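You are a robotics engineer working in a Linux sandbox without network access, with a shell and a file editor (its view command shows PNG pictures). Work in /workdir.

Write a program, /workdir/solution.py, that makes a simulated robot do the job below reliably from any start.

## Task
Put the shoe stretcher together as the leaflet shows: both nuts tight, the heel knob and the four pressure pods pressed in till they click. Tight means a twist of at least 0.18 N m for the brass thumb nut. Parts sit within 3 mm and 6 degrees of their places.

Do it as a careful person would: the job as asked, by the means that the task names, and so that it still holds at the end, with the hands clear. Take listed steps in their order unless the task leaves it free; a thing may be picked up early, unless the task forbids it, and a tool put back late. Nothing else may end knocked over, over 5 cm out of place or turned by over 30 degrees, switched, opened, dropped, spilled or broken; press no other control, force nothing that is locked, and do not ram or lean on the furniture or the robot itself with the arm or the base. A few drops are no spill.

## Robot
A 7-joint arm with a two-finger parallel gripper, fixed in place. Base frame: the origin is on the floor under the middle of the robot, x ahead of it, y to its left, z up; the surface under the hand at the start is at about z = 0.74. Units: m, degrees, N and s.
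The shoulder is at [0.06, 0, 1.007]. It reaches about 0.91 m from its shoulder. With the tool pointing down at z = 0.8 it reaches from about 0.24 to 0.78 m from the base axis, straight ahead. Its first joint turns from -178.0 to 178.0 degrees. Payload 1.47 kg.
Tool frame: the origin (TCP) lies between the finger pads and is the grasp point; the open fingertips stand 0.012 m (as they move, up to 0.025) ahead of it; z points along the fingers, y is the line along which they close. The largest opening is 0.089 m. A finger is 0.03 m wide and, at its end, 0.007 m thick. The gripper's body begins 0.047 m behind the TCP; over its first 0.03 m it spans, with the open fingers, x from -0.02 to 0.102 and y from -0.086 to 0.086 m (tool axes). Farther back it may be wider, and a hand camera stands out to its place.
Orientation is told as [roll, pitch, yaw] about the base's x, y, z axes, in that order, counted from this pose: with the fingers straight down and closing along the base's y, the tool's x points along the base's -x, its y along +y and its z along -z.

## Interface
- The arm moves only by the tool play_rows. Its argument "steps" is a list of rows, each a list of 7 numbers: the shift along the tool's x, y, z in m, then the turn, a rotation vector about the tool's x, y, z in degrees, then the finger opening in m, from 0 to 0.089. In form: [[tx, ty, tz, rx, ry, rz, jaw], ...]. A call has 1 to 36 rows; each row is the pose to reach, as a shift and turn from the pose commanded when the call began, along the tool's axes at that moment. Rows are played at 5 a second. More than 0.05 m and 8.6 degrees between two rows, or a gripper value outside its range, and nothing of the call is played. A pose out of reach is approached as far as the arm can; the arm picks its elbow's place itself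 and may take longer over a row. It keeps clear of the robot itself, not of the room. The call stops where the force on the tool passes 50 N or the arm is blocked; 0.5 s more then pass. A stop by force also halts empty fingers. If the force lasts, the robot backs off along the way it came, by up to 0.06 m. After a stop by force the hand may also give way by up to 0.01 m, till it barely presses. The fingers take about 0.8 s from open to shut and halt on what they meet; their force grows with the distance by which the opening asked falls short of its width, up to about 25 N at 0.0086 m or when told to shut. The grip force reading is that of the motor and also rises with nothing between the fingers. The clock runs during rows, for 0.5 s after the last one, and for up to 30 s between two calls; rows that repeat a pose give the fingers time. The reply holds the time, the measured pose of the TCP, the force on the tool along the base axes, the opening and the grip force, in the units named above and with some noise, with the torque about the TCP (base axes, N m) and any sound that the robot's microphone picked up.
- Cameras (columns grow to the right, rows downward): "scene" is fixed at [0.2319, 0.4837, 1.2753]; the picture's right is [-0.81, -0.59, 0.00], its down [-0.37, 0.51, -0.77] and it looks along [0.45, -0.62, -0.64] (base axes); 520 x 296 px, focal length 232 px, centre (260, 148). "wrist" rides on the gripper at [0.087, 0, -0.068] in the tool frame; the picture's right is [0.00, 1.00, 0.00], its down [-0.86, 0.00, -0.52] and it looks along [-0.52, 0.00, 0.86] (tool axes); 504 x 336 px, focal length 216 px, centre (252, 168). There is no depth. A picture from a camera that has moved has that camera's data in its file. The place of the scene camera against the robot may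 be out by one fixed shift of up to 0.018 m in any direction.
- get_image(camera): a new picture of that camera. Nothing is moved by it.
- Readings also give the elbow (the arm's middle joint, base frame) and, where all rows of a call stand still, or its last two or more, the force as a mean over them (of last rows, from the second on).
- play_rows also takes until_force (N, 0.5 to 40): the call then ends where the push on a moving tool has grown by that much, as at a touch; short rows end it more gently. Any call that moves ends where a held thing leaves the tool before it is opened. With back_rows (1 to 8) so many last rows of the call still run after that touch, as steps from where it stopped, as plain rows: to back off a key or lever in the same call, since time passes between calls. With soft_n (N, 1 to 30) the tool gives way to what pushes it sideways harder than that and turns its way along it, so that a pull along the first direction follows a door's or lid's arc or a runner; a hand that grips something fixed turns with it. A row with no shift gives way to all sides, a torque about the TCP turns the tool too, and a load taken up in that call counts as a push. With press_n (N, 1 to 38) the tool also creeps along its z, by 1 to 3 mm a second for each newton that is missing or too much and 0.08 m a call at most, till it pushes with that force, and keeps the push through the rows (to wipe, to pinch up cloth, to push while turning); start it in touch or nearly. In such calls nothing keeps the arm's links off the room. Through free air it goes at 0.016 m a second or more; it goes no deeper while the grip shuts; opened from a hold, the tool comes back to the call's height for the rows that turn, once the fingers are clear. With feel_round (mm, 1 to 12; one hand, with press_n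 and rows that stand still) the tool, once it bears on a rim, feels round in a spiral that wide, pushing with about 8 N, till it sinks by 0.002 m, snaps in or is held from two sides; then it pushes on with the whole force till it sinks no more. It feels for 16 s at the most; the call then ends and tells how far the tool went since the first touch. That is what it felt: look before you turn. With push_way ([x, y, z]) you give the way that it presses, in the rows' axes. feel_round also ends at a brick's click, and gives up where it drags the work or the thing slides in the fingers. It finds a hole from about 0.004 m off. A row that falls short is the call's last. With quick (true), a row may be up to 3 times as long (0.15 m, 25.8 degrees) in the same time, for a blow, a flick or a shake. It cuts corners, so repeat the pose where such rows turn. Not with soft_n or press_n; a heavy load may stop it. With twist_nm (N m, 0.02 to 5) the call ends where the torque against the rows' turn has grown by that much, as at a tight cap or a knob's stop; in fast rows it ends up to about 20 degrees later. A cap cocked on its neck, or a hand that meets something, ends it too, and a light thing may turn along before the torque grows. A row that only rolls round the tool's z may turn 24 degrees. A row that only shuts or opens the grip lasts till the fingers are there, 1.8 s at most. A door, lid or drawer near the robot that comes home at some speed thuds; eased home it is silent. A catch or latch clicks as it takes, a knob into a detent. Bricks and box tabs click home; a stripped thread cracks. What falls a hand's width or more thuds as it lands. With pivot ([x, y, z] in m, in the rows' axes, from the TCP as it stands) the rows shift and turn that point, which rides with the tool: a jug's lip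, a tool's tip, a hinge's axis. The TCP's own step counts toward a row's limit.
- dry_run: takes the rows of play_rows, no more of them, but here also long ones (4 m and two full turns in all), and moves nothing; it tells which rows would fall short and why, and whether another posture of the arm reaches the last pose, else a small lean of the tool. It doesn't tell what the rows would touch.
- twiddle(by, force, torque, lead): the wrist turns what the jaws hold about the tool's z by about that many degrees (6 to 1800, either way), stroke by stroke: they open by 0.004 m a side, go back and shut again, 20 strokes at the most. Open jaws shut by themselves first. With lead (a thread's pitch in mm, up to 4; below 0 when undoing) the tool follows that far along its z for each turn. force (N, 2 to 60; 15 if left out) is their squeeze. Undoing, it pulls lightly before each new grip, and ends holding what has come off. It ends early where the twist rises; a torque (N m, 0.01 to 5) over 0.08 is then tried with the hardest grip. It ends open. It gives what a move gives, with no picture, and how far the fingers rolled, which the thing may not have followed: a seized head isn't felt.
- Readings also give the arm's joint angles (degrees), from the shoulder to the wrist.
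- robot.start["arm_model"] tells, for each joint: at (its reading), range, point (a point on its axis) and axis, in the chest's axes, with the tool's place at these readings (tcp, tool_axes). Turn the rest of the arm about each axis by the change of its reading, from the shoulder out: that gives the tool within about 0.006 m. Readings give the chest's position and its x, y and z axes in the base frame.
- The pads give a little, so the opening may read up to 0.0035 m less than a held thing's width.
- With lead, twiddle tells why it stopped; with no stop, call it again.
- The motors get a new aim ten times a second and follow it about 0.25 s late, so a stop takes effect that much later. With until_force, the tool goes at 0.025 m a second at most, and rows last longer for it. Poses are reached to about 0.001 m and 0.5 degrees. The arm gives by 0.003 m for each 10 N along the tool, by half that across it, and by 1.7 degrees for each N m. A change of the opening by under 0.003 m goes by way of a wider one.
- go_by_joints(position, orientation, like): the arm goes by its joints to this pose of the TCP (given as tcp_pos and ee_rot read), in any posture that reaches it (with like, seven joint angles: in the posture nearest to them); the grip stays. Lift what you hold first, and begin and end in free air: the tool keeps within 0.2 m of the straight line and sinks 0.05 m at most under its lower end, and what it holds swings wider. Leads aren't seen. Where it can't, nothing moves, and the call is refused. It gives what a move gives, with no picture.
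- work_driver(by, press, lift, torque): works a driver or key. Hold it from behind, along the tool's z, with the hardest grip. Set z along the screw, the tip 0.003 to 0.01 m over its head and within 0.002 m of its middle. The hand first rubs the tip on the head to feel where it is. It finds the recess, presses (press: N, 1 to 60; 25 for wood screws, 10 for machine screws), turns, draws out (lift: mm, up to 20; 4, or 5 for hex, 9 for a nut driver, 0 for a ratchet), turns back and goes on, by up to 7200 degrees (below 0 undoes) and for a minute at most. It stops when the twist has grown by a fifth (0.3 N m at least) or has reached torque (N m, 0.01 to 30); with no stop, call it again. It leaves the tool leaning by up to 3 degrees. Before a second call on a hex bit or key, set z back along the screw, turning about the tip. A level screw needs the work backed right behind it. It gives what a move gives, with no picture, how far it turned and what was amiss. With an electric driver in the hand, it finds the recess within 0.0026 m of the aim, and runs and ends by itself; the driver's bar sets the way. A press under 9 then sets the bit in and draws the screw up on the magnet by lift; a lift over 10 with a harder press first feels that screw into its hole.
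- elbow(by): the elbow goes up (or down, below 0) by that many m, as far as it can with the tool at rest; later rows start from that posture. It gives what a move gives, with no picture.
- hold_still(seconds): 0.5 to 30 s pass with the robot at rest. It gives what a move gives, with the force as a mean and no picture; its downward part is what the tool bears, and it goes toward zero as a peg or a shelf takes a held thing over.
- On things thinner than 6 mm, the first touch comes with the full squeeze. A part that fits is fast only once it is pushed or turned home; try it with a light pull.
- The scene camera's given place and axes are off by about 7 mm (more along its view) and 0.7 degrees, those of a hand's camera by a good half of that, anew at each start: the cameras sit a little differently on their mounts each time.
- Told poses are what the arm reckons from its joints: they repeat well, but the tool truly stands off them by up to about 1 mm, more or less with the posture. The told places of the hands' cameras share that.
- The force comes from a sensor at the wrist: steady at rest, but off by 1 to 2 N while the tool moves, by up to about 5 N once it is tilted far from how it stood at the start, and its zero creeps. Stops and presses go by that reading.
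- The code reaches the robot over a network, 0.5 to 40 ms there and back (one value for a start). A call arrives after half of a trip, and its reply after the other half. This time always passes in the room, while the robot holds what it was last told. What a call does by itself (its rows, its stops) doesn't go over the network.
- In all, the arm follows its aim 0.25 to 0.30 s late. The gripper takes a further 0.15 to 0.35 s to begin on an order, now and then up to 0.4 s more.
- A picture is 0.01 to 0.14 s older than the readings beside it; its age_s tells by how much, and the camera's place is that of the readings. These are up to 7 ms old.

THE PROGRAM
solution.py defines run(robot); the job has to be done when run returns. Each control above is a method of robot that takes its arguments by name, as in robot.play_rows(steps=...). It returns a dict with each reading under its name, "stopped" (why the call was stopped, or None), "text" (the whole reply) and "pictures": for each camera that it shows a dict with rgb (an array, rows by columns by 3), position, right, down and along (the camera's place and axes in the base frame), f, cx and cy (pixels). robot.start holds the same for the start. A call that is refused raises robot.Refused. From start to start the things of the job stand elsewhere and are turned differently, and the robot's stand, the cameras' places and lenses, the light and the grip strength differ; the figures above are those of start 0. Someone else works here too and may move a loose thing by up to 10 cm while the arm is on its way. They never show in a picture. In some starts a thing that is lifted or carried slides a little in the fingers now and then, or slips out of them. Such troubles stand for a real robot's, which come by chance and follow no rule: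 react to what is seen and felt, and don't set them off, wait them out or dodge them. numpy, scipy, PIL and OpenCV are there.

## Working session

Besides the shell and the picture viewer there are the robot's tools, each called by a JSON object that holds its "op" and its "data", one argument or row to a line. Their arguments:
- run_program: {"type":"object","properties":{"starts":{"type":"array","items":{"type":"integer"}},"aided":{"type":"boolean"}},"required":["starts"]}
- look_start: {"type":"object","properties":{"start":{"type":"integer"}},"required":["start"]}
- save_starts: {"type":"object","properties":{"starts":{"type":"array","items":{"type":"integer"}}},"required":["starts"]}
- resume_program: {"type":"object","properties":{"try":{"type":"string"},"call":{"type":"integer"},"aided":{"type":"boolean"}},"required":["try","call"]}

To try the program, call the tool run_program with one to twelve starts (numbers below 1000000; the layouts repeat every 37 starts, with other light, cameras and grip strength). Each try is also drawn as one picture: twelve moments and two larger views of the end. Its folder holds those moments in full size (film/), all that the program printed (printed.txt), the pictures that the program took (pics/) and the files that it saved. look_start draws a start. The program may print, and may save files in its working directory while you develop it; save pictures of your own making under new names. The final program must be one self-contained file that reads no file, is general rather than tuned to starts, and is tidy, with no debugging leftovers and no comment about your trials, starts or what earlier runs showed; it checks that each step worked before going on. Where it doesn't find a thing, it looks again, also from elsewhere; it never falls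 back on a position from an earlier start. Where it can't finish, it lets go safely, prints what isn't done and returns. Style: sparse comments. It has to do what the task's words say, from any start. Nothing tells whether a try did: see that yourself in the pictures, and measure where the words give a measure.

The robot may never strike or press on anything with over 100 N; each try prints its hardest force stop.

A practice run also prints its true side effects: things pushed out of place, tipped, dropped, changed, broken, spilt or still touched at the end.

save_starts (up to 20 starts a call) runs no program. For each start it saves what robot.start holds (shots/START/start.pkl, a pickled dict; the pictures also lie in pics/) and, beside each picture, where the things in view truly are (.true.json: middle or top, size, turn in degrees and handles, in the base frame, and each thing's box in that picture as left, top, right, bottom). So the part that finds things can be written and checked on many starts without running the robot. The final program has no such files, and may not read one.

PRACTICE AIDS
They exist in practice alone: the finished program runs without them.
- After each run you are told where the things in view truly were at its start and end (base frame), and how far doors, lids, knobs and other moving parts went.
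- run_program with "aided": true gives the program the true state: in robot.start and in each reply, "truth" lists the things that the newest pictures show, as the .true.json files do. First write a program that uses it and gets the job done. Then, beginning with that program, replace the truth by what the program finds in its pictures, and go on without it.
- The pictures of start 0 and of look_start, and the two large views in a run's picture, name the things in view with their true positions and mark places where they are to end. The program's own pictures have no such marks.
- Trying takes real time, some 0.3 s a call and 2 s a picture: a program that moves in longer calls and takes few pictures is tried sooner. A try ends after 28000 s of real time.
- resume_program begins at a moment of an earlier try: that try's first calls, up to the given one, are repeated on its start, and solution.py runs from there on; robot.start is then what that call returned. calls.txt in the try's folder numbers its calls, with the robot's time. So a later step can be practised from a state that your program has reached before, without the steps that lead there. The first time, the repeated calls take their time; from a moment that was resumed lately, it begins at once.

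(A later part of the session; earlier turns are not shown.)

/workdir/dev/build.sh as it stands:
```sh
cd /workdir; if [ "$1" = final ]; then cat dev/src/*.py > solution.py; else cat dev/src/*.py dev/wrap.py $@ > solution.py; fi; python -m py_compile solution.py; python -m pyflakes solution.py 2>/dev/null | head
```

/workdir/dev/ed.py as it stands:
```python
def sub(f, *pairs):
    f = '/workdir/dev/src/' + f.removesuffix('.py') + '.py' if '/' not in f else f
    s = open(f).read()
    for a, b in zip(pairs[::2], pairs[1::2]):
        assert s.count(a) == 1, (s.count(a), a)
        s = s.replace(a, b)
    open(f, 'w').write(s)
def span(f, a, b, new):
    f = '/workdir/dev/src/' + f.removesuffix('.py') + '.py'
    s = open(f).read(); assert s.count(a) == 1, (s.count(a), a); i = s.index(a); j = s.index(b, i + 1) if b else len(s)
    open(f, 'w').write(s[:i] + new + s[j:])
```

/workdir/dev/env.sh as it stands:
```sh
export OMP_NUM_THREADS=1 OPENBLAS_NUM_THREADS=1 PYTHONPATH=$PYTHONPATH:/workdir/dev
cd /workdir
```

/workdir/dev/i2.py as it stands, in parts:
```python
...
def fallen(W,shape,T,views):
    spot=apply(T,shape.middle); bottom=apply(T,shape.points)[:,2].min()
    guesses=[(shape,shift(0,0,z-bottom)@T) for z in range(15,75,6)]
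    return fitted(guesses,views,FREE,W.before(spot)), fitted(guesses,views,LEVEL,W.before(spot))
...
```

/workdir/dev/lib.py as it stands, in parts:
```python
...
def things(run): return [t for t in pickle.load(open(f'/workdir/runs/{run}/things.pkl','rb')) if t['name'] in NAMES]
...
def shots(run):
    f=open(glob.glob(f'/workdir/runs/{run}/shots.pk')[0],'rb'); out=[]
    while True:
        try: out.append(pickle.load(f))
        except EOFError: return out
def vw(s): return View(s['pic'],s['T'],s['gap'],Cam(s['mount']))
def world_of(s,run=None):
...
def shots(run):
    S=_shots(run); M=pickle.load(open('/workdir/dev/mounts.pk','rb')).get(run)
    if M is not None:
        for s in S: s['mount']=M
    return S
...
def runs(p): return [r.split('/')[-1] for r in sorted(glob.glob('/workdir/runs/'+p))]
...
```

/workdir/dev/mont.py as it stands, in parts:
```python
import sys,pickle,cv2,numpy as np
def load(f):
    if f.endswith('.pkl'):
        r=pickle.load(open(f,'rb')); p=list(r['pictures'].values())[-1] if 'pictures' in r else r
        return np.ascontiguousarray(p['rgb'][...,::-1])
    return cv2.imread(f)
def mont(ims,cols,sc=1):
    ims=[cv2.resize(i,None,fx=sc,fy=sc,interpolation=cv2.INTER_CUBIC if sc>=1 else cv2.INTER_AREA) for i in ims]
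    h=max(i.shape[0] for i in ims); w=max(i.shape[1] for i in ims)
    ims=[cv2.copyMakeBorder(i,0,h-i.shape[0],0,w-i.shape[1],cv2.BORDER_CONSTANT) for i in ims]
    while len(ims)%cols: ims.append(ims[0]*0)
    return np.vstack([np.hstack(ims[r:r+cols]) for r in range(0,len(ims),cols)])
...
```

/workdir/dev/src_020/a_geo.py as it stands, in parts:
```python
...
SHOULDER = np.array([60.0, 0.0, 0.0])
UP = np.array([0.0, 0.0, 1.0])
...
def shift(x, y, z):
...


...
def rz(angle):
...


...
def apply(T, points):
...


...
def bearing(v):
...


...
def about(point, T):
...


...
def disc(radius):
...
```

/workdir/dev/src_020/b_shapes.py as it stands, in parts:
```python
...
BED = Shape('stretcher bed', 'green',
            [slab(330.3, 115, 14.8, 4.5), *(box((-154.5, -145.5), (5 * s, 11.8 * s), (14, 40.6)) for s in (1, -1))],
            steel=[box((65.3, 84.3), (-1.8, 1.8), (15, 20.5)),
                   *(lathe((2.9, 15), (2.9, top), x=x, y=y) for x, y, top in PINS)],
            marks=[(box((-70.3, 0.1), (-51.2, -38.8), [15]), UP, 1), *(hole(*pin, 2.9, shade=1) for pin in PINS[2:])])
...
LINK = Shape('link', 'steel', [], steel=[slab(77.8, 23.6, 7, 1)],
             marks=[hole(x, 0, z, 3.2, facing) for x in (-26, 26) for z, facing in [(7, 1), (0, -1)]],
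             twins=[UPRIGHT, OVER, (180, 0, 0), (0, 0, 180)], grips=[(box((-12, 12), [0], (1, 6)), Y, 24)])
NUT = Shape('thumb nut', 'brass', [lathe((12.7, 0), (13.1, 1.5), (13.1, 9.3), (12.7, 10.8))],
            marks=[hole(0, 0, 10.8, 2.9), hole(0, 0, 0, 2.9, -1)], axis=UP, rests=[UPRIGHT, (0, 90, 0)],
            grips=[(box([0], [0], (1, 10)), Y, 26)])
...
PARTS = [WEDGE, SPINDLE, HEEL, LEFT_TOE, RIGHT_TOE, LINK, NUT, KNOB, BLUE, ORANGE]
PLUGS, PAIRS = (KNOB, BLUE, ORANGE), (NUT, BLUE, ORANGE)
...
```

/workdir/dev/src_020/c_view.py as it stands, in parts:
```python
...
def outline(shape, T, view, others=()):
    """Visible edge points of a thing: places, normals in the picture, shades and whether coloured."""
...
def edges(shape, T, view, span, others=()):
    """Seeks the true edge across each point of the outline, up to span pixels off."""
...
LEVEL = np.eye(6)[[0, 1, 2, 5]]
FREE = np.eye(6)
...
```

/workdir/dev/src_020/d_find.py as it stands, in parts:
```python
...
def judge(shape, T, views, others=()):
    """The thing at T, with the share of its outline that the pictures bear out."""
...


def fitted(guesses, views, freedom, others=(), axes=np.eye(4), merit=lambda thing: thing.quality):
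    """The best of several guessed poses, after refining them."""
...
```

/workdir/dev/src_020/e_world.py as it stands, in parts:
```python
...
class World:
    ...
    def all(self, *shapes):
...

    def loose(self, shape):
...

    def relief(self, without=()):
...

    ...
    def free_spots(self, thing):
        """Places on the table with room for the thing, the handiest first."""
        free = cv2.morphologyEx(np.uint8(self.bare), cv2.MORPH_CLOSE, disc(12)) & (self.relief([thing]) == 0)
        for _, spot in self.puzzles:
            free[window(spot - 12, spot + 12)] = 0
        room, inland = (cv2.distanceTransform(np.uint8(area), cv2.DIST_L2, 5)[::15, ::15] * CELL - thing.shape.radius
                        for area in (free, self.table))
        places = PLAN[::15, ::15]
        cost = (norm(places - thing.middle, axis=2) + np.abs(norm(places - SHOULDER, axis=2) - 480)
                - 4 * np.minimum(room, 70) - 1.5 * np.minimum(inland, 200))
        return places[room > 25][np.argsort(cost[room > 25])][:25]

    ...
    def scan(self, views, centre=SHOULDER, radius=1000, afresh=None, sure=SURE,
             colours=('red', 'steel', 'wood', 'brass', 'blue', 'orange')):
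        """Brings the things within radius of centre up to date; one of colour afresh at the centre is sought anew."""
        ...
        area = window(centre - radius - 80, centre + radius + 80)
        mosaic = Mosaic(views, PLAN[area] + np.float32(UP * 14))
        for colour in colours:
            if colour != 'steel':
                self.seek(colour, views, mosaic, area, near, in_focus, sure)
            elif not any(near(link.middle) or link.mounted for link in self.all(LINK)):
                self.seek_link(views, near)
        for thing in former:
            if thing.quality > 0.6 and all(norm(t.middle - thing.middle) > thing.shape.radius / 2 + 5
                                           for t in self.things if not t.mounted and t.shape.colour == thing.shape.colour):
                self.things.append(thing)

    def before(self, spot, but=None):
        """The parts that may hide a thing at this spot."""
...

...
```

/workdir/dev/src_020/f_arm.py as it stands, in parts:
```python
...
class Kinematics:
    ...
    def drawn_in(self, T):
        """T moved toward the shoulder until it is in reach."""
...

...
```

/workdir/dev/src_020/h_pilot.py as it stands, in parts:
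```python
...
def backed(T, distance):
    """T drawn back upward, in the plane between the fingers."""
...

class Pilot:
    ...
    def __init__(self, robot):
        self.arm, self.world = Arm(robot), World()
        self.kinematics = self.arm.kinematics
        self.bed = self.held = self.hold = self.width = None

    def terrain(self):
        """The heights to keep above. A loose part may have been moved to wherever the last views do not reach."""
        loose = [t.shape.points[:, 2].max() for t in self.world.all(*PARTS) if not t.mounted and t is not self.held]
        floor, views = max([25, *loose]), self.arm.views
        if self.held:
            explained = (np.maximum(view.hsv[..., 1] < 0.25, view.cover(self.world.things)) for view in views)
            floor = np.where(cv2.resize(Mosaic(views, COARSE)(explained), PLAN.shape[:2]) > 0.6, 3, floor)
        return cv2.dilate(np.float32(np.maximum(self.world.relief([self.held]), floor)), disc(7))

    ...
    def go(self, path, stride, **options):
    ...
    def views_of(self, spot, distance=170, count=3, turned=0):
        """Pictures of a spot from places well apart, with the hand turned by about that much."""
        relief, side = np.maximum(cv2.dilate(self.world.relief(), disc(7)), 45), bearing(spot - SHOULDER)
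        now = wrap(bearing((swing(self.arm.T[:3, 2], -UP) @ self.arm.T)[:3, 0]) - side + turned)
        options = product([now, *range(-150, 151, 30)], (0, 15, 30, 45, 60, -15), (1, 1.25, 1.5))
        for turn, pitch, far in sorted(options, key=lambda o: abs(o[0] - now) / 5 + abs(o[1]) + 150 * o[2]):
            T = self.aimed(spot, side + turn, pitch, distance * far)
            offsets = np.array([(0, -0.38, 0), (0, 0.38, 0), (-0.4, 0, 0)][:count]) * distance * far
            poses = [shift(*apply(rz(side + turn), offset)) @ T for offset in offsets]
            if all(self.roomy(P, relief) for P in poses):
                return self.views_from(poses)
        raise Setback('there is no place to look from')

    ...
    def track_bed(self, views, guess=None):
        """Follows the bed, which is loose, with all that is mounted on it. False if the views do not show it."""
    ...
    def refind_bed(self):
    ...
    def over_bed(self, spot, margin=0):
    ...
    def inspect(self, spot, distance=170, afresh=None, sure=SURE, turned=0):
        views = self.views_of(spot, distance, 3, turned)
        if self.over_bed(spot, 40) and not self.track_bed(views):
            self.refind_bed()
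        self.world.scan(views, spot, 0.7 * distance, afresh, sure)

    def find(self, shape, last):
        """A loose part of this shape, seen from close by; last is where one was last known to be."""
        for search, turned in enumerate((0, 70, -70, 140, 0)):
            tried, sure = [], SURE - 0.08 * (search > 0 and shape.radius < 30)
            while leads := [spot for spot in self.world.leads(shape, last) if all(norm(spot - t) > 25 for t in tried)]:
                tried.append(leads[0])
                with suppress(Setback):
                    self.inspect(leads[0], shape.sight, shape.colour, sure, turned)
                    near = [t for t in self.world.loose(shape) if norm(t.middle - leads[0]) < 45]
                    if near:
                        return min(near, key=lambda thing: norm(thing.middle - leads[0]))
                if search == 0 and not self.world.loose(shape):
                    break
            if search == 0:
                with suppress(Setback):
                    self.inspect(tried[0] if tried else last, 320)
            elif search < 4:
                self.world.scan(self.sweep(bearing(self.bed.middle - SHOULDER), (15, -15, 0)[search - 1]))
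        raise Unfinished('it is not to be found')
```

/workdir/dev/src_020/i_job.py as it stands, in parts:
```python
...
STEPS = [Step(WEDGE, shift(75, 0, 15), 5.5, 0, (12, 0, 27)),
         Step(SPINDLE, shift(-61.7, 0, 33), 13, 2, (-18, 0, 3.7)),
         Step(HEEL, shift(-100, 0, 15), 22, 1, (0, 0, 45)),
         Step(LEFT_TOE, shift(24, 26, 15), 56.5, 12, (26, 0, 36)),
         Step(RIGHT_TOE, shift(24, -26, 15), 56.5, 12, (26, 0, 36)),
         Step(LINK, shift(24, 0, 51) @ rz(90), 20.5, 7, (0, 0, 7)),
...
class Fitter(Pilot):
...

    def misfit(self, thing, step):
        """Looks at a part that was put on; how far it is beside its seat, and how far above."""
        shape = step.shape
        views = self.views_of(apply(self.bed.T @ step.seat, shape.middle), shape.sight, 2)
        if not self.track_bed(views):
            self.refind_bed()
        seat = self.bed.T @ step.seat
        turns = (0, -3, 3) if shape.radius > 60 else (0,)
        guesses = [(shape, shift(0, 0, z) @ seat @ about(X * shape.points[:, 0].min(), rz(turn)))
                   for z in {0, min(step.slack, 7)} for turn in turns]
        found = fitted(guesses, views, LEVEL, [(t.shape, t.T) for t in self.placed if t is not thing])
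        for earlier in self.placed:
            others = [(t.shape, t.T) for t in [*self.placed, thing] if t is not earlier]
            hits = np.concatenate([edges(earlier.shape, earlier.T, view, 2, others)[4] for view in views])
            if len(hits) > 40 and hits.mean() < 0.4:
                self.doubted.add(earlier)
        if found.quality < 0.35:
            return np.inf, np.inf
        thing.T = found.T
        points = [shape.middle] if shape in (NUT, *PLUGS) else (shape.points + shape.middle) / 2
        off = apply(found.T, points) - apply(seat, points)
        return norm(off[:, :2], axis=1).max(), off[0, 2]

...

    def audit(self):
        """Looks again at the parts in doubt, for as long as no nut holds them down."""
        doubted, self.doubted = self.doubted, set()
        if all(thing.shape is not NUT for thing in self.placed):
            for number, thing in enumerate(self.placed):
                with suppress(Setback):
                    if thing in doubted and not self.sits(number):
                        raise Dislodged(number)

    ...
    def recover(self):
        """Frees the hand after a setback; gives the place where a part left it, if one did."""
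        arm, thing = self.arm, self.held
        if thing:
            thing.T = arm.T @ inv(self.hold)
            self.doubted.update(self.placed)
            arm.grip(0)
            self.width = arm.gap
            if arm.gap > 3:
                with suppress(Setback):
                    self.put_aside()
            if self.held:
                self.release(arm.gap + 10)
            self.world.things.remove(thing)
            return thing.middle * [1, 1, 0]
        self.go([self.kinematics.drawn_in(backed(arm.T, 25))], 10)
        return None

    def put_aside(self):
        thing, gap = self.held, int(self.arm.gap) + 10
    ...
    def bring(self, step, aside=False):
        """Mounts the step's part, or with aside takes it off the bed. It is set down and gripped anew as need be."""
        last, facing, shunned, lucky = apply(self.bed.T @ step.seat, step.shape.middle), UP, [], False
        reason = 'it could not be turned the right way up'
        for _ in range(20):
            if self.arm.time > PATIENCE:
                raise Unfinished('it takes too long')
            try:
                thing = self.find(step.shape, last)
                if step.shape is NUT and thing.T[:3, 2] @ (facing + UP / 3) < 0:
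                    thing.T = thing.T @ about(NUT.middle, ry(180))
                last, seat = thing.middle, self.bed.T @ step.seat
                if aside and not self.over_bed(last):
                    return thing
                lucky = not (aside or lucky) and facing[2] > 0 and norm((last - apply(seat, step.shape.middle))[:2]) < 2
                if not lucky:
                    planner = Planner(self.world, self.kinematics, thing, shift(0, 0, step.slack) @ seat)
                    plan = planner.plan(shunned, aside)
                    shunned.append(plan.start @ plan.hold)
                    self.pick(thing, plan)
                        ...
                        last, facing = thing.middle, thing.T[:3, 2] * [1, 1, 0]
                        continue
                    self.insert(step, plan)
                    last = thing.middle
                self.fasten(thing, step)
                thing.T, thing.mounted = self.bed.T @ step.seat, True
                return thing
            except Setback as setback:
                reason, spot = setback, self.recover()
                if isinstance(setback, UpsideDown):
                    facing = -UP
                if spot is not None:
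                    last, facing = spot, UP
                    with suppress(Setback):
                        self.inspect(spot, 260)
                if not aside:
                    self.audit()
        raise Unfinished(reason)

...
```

```bash
cd /workdir; . dev/env.sh; python - <<'E'
from ed import *
sub('e_world', """        return places[room > 25][np.argsort(cost[room > 25])][:25]""",
"""        good = (room > 25) & (norm(places - SHOULDER, axis=2) < 680)
        return places[good][np.argsort(cost[good])][:25]""",
"""            if thing.quality > 0.6 and all(norm(t.middle - thing.middle) > thing.shape.radius / 2 + 5
                                           for t in self.things if not t.mounted and t.shape.colour == thing.shape.colour):
                self.things.append(thing)
""",
"""            rivals = [t for t in self.things if not t.mounted and t.shape.colour == thing.shape.colour
                      and (t.shape is LINK or norm(t.middle - thing.middle) < thing.shape.radius / 2 + 5)]
            if thing.quality > 0.6 and not rivals:
                self.things.append(thing)
""")
sub('h_pilot', """        self.bed = self.held = self.hold = self.width = None
""", """        self.bed = self.held = self.hold = self.width = None
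        self.stray_height = 0
""",
"""        floor, views = max([25, *loose]), self.arm.views""", """        floor, views = max(25, self.stray_height, *loose), self.arm.views""",
"""        relief, side = np.maximum(cv2.dilate(self.world.relief(), disc(7)), 45), bearing(spot - SHOULDER)
""", """        relief = np.maximum(cv2.dilate(self.world.relief(), disc(7)), max(45, self.stray_height))
        side = bearing(spot - SHOULDER)
""",
"""        self.world.scan(views, spot, 0.7 * distance, afresh, sure)
""", """        self.world.scan(views, spot, 0.7 * distance, afresh, sure)
        return views

    def look_below(self, thing):
        \"\"\"Looks where a part has fallen. It may lie on top of others, or have caught on a stud.\"\"\"
        spot, shape = thing.middle * [1, 1, 0], thing.shape
        self.stray_height = 100 * (shape.colour == 'wood' and self.over_bed(spot, 40))
        views = self.inspect(spot, 260)
        if self.over_bed(spot) and all(norm(t.middle - spot) > 120 for t in self.world.loose(shape)):
            guesses = [(shape, shift(0, 0, z - thing.bottom) @ thing.T) for z in range(15, 75, 6)]
            caught = fitted(guesses, views, FREE, self.world.before(spot))
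            if caught.quality > 0.68:
                self.world.things.append(caught)
""",
"""                    if near:
""", """                    if near:
                        self.stray_height = 0
""")
span('i_job', '    def misfit(', '    def audit(', '''    def misfit(self, thing, step, if_hidden=np.inf):
        """Looks at a part that was put on; how far it is beside its seat, and how far above."""
        def offsets(found):
            points = [shape.middle] if shape in (NUT, *PLUGS) else (shape.points + shape.middle) / 2
            off = apply(found.T, points) - apply(seat, points)
            return norm(off[:, :2], axis=1).max(), off[0, 2]

        def round_about(part):
            return [(t.shape, t.T) for t in self.world.all(*PARTS) if t is not part and self.over_bed(t.middle, 20)]

        shape = step.shape
        views = self.views_of(apply(self.bed.T @ step.seat, shape.middle), shape.sight, 2)
        if not self.track_bed(views):
            self.refind_bed()
        seat, others = self.bed.T @ step.seat, round_about(thing)
        if sum(len(outline(shape, seat, view, others)[0]) for view in views) < 15:
            return if_hidden, if_hidden
        turns = (0, -3, 3) if shape.radius > 60 else (0,)
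        guesses = [(shape, shift(0, 0, z) @ seat @ about(X * shape.points[:, 0].min(), rz(turn)))
                   for z in {0, min(step.slack, 7)} for turn in turns]
        best = fitted(guesses, views, LEVEL, others, merit=lambda found: found.quality - 0.005 * offsets(found)[0])
        for earlier in self.placed:
            hits = np.concatenate([edges(earlier.shape, earlier.T, view, 2, round_about(earlier))[4] for view in views])
            if len(hits) > 40 and hits.mean() < 0.4:
                self.doubted.add(earlier)
        if best.quality < 0.35:
            return np.inf, np.inf
        thing.T = best.T
        return offsets(best)

    def sits(self, number):
        """Whether the part of a finished step is still in its place."""
        thing, step = self.placed[number], STEPS[number]
        for _ in range(2):
            if max(self.misfit(thing, step, if_hidden=0)) < 3:
                thing.T = self.bed.T @ step.seat
                return True
        return False

''')
sub('i_job', '''"""Frees the hand after a setback; gives the place where a part left it, if one did."""''', '''"""Frees the hand after a setback, and looks for the part that it held."""''',
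'''            self.world.things.remove(thing)
            return thing.middle * [1, 1, 0]
        self.go([self.kinematics.drawn_in(backed(arm.T, 25))], 10)
        return None
''', '''            self.world.things.remove(thing)
            with suppress(Setback):
                self.look_below(thing)
        else:
            self.go([self.kinematics.drawn_in(backed(arm.T, 25))], 10)
''',
'''                reason, spot = setback, self.recover()
                if isinstance(setback, UpsideDown):
                    facing = -UP
                if spot is not None:
                    last, facing = spot, UP
                    with suppress(Setback):
                        self.inspect(spot, 260)
                if not aside:
                    self.audit()
''', '''                reason, lost = setback, self.held
                self.recover()
                if isinstance(setback, UpsideDown):
                    facing = -UP
                if lost:
                    last, facing = lost.middle * [1, 1, 0], UP
''',
'''                thing = self.find(step.shape, last)
''', '''                thing = self.find(step.shape, last)
                if not aside:
                    self.audit()
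''')
E
cat > dev/i3.py <<'E'
exec(open('/workdir/dev/lib.py').read())
# replay misfit views: visible count and result
out={}
for r in runs('019_*')+runs('020_start83')+runs('020_start84')+runs('020_start86'):
    S=shots(r); L=open(f'runs/{r}/log.txt').read().split('\n'); st=None; sit=None
    for l in L:
        if '========' in l: st=l.split('======== ')[1].strip(); sit=None
        if ' sits ' in l: sit=l.split(' sits ')[1].strip()
        if 'inspect' in l: sit=None
        if 'misfit ->' in l and (sit or st) in ('wedge','spindle'):
            n=int(re.search(r'#(\d+)',l).group(1)); name=sit or st
            F=Fitter.__new__(Fitter); F.world=W=world_of(S[n-1]); F.bed=W.all(BED)[0]; F.held=None; F.placed=[]; F.doubted=set()
            vs=[vw(S[n-2]),vw(S[n-1])]; F.views_of=lambda *a:vs; F.refind_bed=lambda:None
            step=STEPS[name=='spindle']
            if not W.all(step.shape): continue
            th=W.all(step.shape)[0]; oth=[(t.shape,t.T) for t in W.all(*PARTS) if t is not th and F.over_bed(t.middle,20)]
            res=F.misfit(th,step)
            print(r[-2:],n,name[0],bool(sit)*1,sum(len(outline(step.shape,F.bed.T@step.seat,v,oth)[0]) for v in vs),np.round(res,1),round(judge(step.shape,th.T,vs,oth).quality,2),end=' | ')
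    print()
E
python dev/i3.py
```

```text
53 22 w 0 396 [ 0.4 -0.2] 0.73 | 53 30 s 0 154 [ 0.8 -0.7] 0.71 | 53 147 w 1 201 [0.2 0.1] 0.85 | 53 149 s 1 113 [0.9 0. ] 0.83 | 
54 22 w 0 396 [ 0.2 -0.1] 0.69 | 54 30 s 0 154 [1. 0.] 0.74 | 54 40 w 1 376 [ 0.6 -0.2] 0.69 | 54 50 s 1 134 [1.  0.2] 0.78 | 54 60 w 1 185 [ 0.4 -0.2] 0.73 | 54 62 s 1 131 [0.6 0.3] 0.79 | 54 72 s 1 110 [1.1 0.6] 0.73 | 54 181 w 1 218 [ 0.8 -0.2] 0.76 | 54 183 s 1 90 [1.9 0.3] 0.73 | 
55 22 w 0 394 [ 0.7 -1.2] 0.71 | 55 30 s 0 154 [ 1.3 -1.2] 0.74 | 55 48 s 1 131 [ 0.8 -0.7] 0.78 | 55 137 w 1 209 [ 0.6 -0.4] 0.74 | 55 139 s 1 96 [ 1.6 -1.3] 0.73 | 
56 22 w 0 371 [ 0.3 -0.6] 0.77 | 56 30 s 0 154 [ 0.8 -0. ] 0.72 | 56 137 w 1 169 [ 0.6 -0.3] 0.8 | 56 139 s 1 109 [1.8 0.7] 0.79 | 
74 22 w 0 381 [ 0.6 -0.8] 0.75 | 74 30 s 0 155 [ 0.9 -0.5] 0.78 | 74 56 w 1 303 [ 0.8 -0.2] 0.78 | 74 58 s 1 124 [ 0.3 -1.2] 0.8 | 74 150 w 1 201 [ 0.8 -0.1] 0.81 | 74 152 s 1 80 [ 1.1 -0.9] 0.78 | 
75 23 w 0 372 [ 0.4 -0.1] 0.74 | 75 31 s 0 152 [ 1.1 -0.1] 0.69 | 75 49 s 1 132 [ 1.4 -0.5] 0.76 | 75 59 s 1 130 [ 1.2 -0.7] 0.77 | 75 139 w 1 220 [ 0.4 -0.2] 0.74 | 75 141 s 1 66 [ 1.8 -0.5] 0.7 | 
76 22 w 0 394 [ 0.8 -0.8] 0.78 | 76 30 s 0 154 [ 0.8 -0.2] 0.76 | 76 134 w 1 215 [ 0.5 -0.8] 0.86 | 76 136 s 1 82 [ 1.1 -0.8] 0.8 | 
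77 32 w 0 375 [ 1. -1.] 0.74 | 77 40 s 0 154 [ 1.1 -0.6] 0.73 | 77 58 w 1 370 [ 0.9 -0.4] 0.71 | 77 60 s 1 135 [ 0.8 -1. ] 0.79 | 77 203 w 1 218 [ 0.6 -0.5] 0.78 | 77 205 s 1 93 [ 1.2 -1.4] 0.68 | 
78 22 w 0 376 [ 0.5 -0.6] 0.79 | 78 30 s 0 148 [ 1.1 -1.1] 0.75 | 78 134 w 1 202 [ 0.5 -0.7] 0.79 | 78 136 s 1 120 [ 0.3 -1. ] 0.77 | 
83 42 w 0 397 [ 0.7 -0.6] 0.73 | 83 50 s 0 154 [ 1.6 -0.3] 0.71 | 83 60 w 1 384 [ 0.9 -0.4] 0.73 | 83 62 s 1 101 [ 1.6 -0.9] 0.77 | 83 94 w 1 282 [inf inf] 0.3 | 83 96 w 1 278 [inf inf] 0.29 | 83 292 s 0 131 [ 4.8 -1.4] 0.74 | 83 371 s 0 134 [ 2.3 -1.4] 0.72 | 
84 22 w 0 376 [ 0.8 -0.7] 0.81 | 84 32 w 1 375 [ 0.8 -0.4] 0.77 | 84 58 s 0 154 [ 1.2 -0.1] 0.76 | 84 98 w 1 176 [1.6 0.9] 0.62 | 84 100 s 1 118 [ 1.  -0.3] 0.74 | 84 122 w 1 174 [ 0.6 -0.4] 0.8 | 84 136 w 1 218 [0.6 0.2] 0.72 | 84 138 s 1 79 [ 1.5 -0.7] 0.79 | 84 176 w 1 207 [ 0.4 -0.7] 0.73 | 84 178 s 1 96 [ 1.7 -1. ] 0.67 | 84 180 s 1 99 [ 1.6 -0.6] 0.67 | 
86 37 w 0 395 [ 0.7 -0.8] 0.74 | 86 47 w 1 404 [ 0.8 -1.1] 0.81 | 86 55 s 0 154 [ 0.5 -0.7] 0.76 | 86 65 w 1 375 [ 0.3 -0.3] 0.76 | 86 67 s 1 136 [ 1.  -0.9] 0.8 | 86 82 w 1 374 [ 0.7 -0.9] 0.76 | 86 84 s 1 138 [ 1.2 -1.7] 0.69 | 86 127 w 1 173 [1.1 0.6] 0.68 | 86 129 s 1 116 [ 0.6 -1.6] 0.77 | 86 190 w 1 209 [ 0.4 -1. ] 0.75 | 86 192 s 1 97 [ 1.2 -1. ] 0.75 | 86 234 w 1 179 [ 0.7 -0.2] 0.76 | 86 236 s 1 98 [ 1.2 -1.5] 0.74 | 86 276 w 1 216 [ 0.2 -0.5] 0.69 | 86 278 s 1 117 [ 0.9 -0.3] 0.8 | 86 308 s 1 98 [ 1.5 -2. ] 0.74 | 86 322 s 1 120 [ 0.7 -0.2] 0.76 | 86 326 w 1 196 [ 0.6 -0.6] 0.68 | 86 328 s 1 118 [ 1.  -0.2] 0.77 | 
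```

```bash
cd /workdir; . dev/env.sh; sh dev/build.sh final; awk 'length>120' solution.py | wc -l; awk 'length>120{print FILENAME": "FNR": "length}' dev/src/*.py; grep -n '#' solution.py | cut -c1-140; python -m pyflakes solution.py; sh dev/build.sh; nproc; free -g | head -2; df -h /workdir | tail -1
```

```text
10
dev/src/c_view.py: 75: 121
dev/src/c_view.py: 92: 125
dev/src/d_find.py: 100: 121
dev/src/e_world.py: 68: 123
dev/src/e_world.py: 238: 122
dev/src/e_world.py: 242: 124
dev/src/f_arm.py: 21: 121
dev/src/f_arm.py: 90: 121
dev/src/g_plan.py: 61: 135
dev/src/i_job.py: 131: 121
29:# ---------------------------------------------------------------- geometry
108:# ---------------------------------------------------------------- the things and the hand
254:# ---------------------------------------------------------------- seeing
256:# lowest and highest hue, lowest and highest saturation, lowest brightness
561:# ---------------------------------------------------------------- what lies where
819:# ---------------------------------------------------------------- the arm
989:# ---------------------------------------------------------------- choosing grips
1173:# ---------------------------------------------------------------- getting about and looking
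1384:# ---------------------------------------------------------------- the job
1386:# seat: the part's pose on the bed; entry: how far above it the part first engages;
1387:# slack: how far above it the fingers let go; crown: where on the part to press it down
1
               total        used        free      shared  buff/cache   available
Mem:               3           0           0           0           2           3
/dev/vda        252G   12G   70G  15% /
python3.13: No module named pyflakes
```

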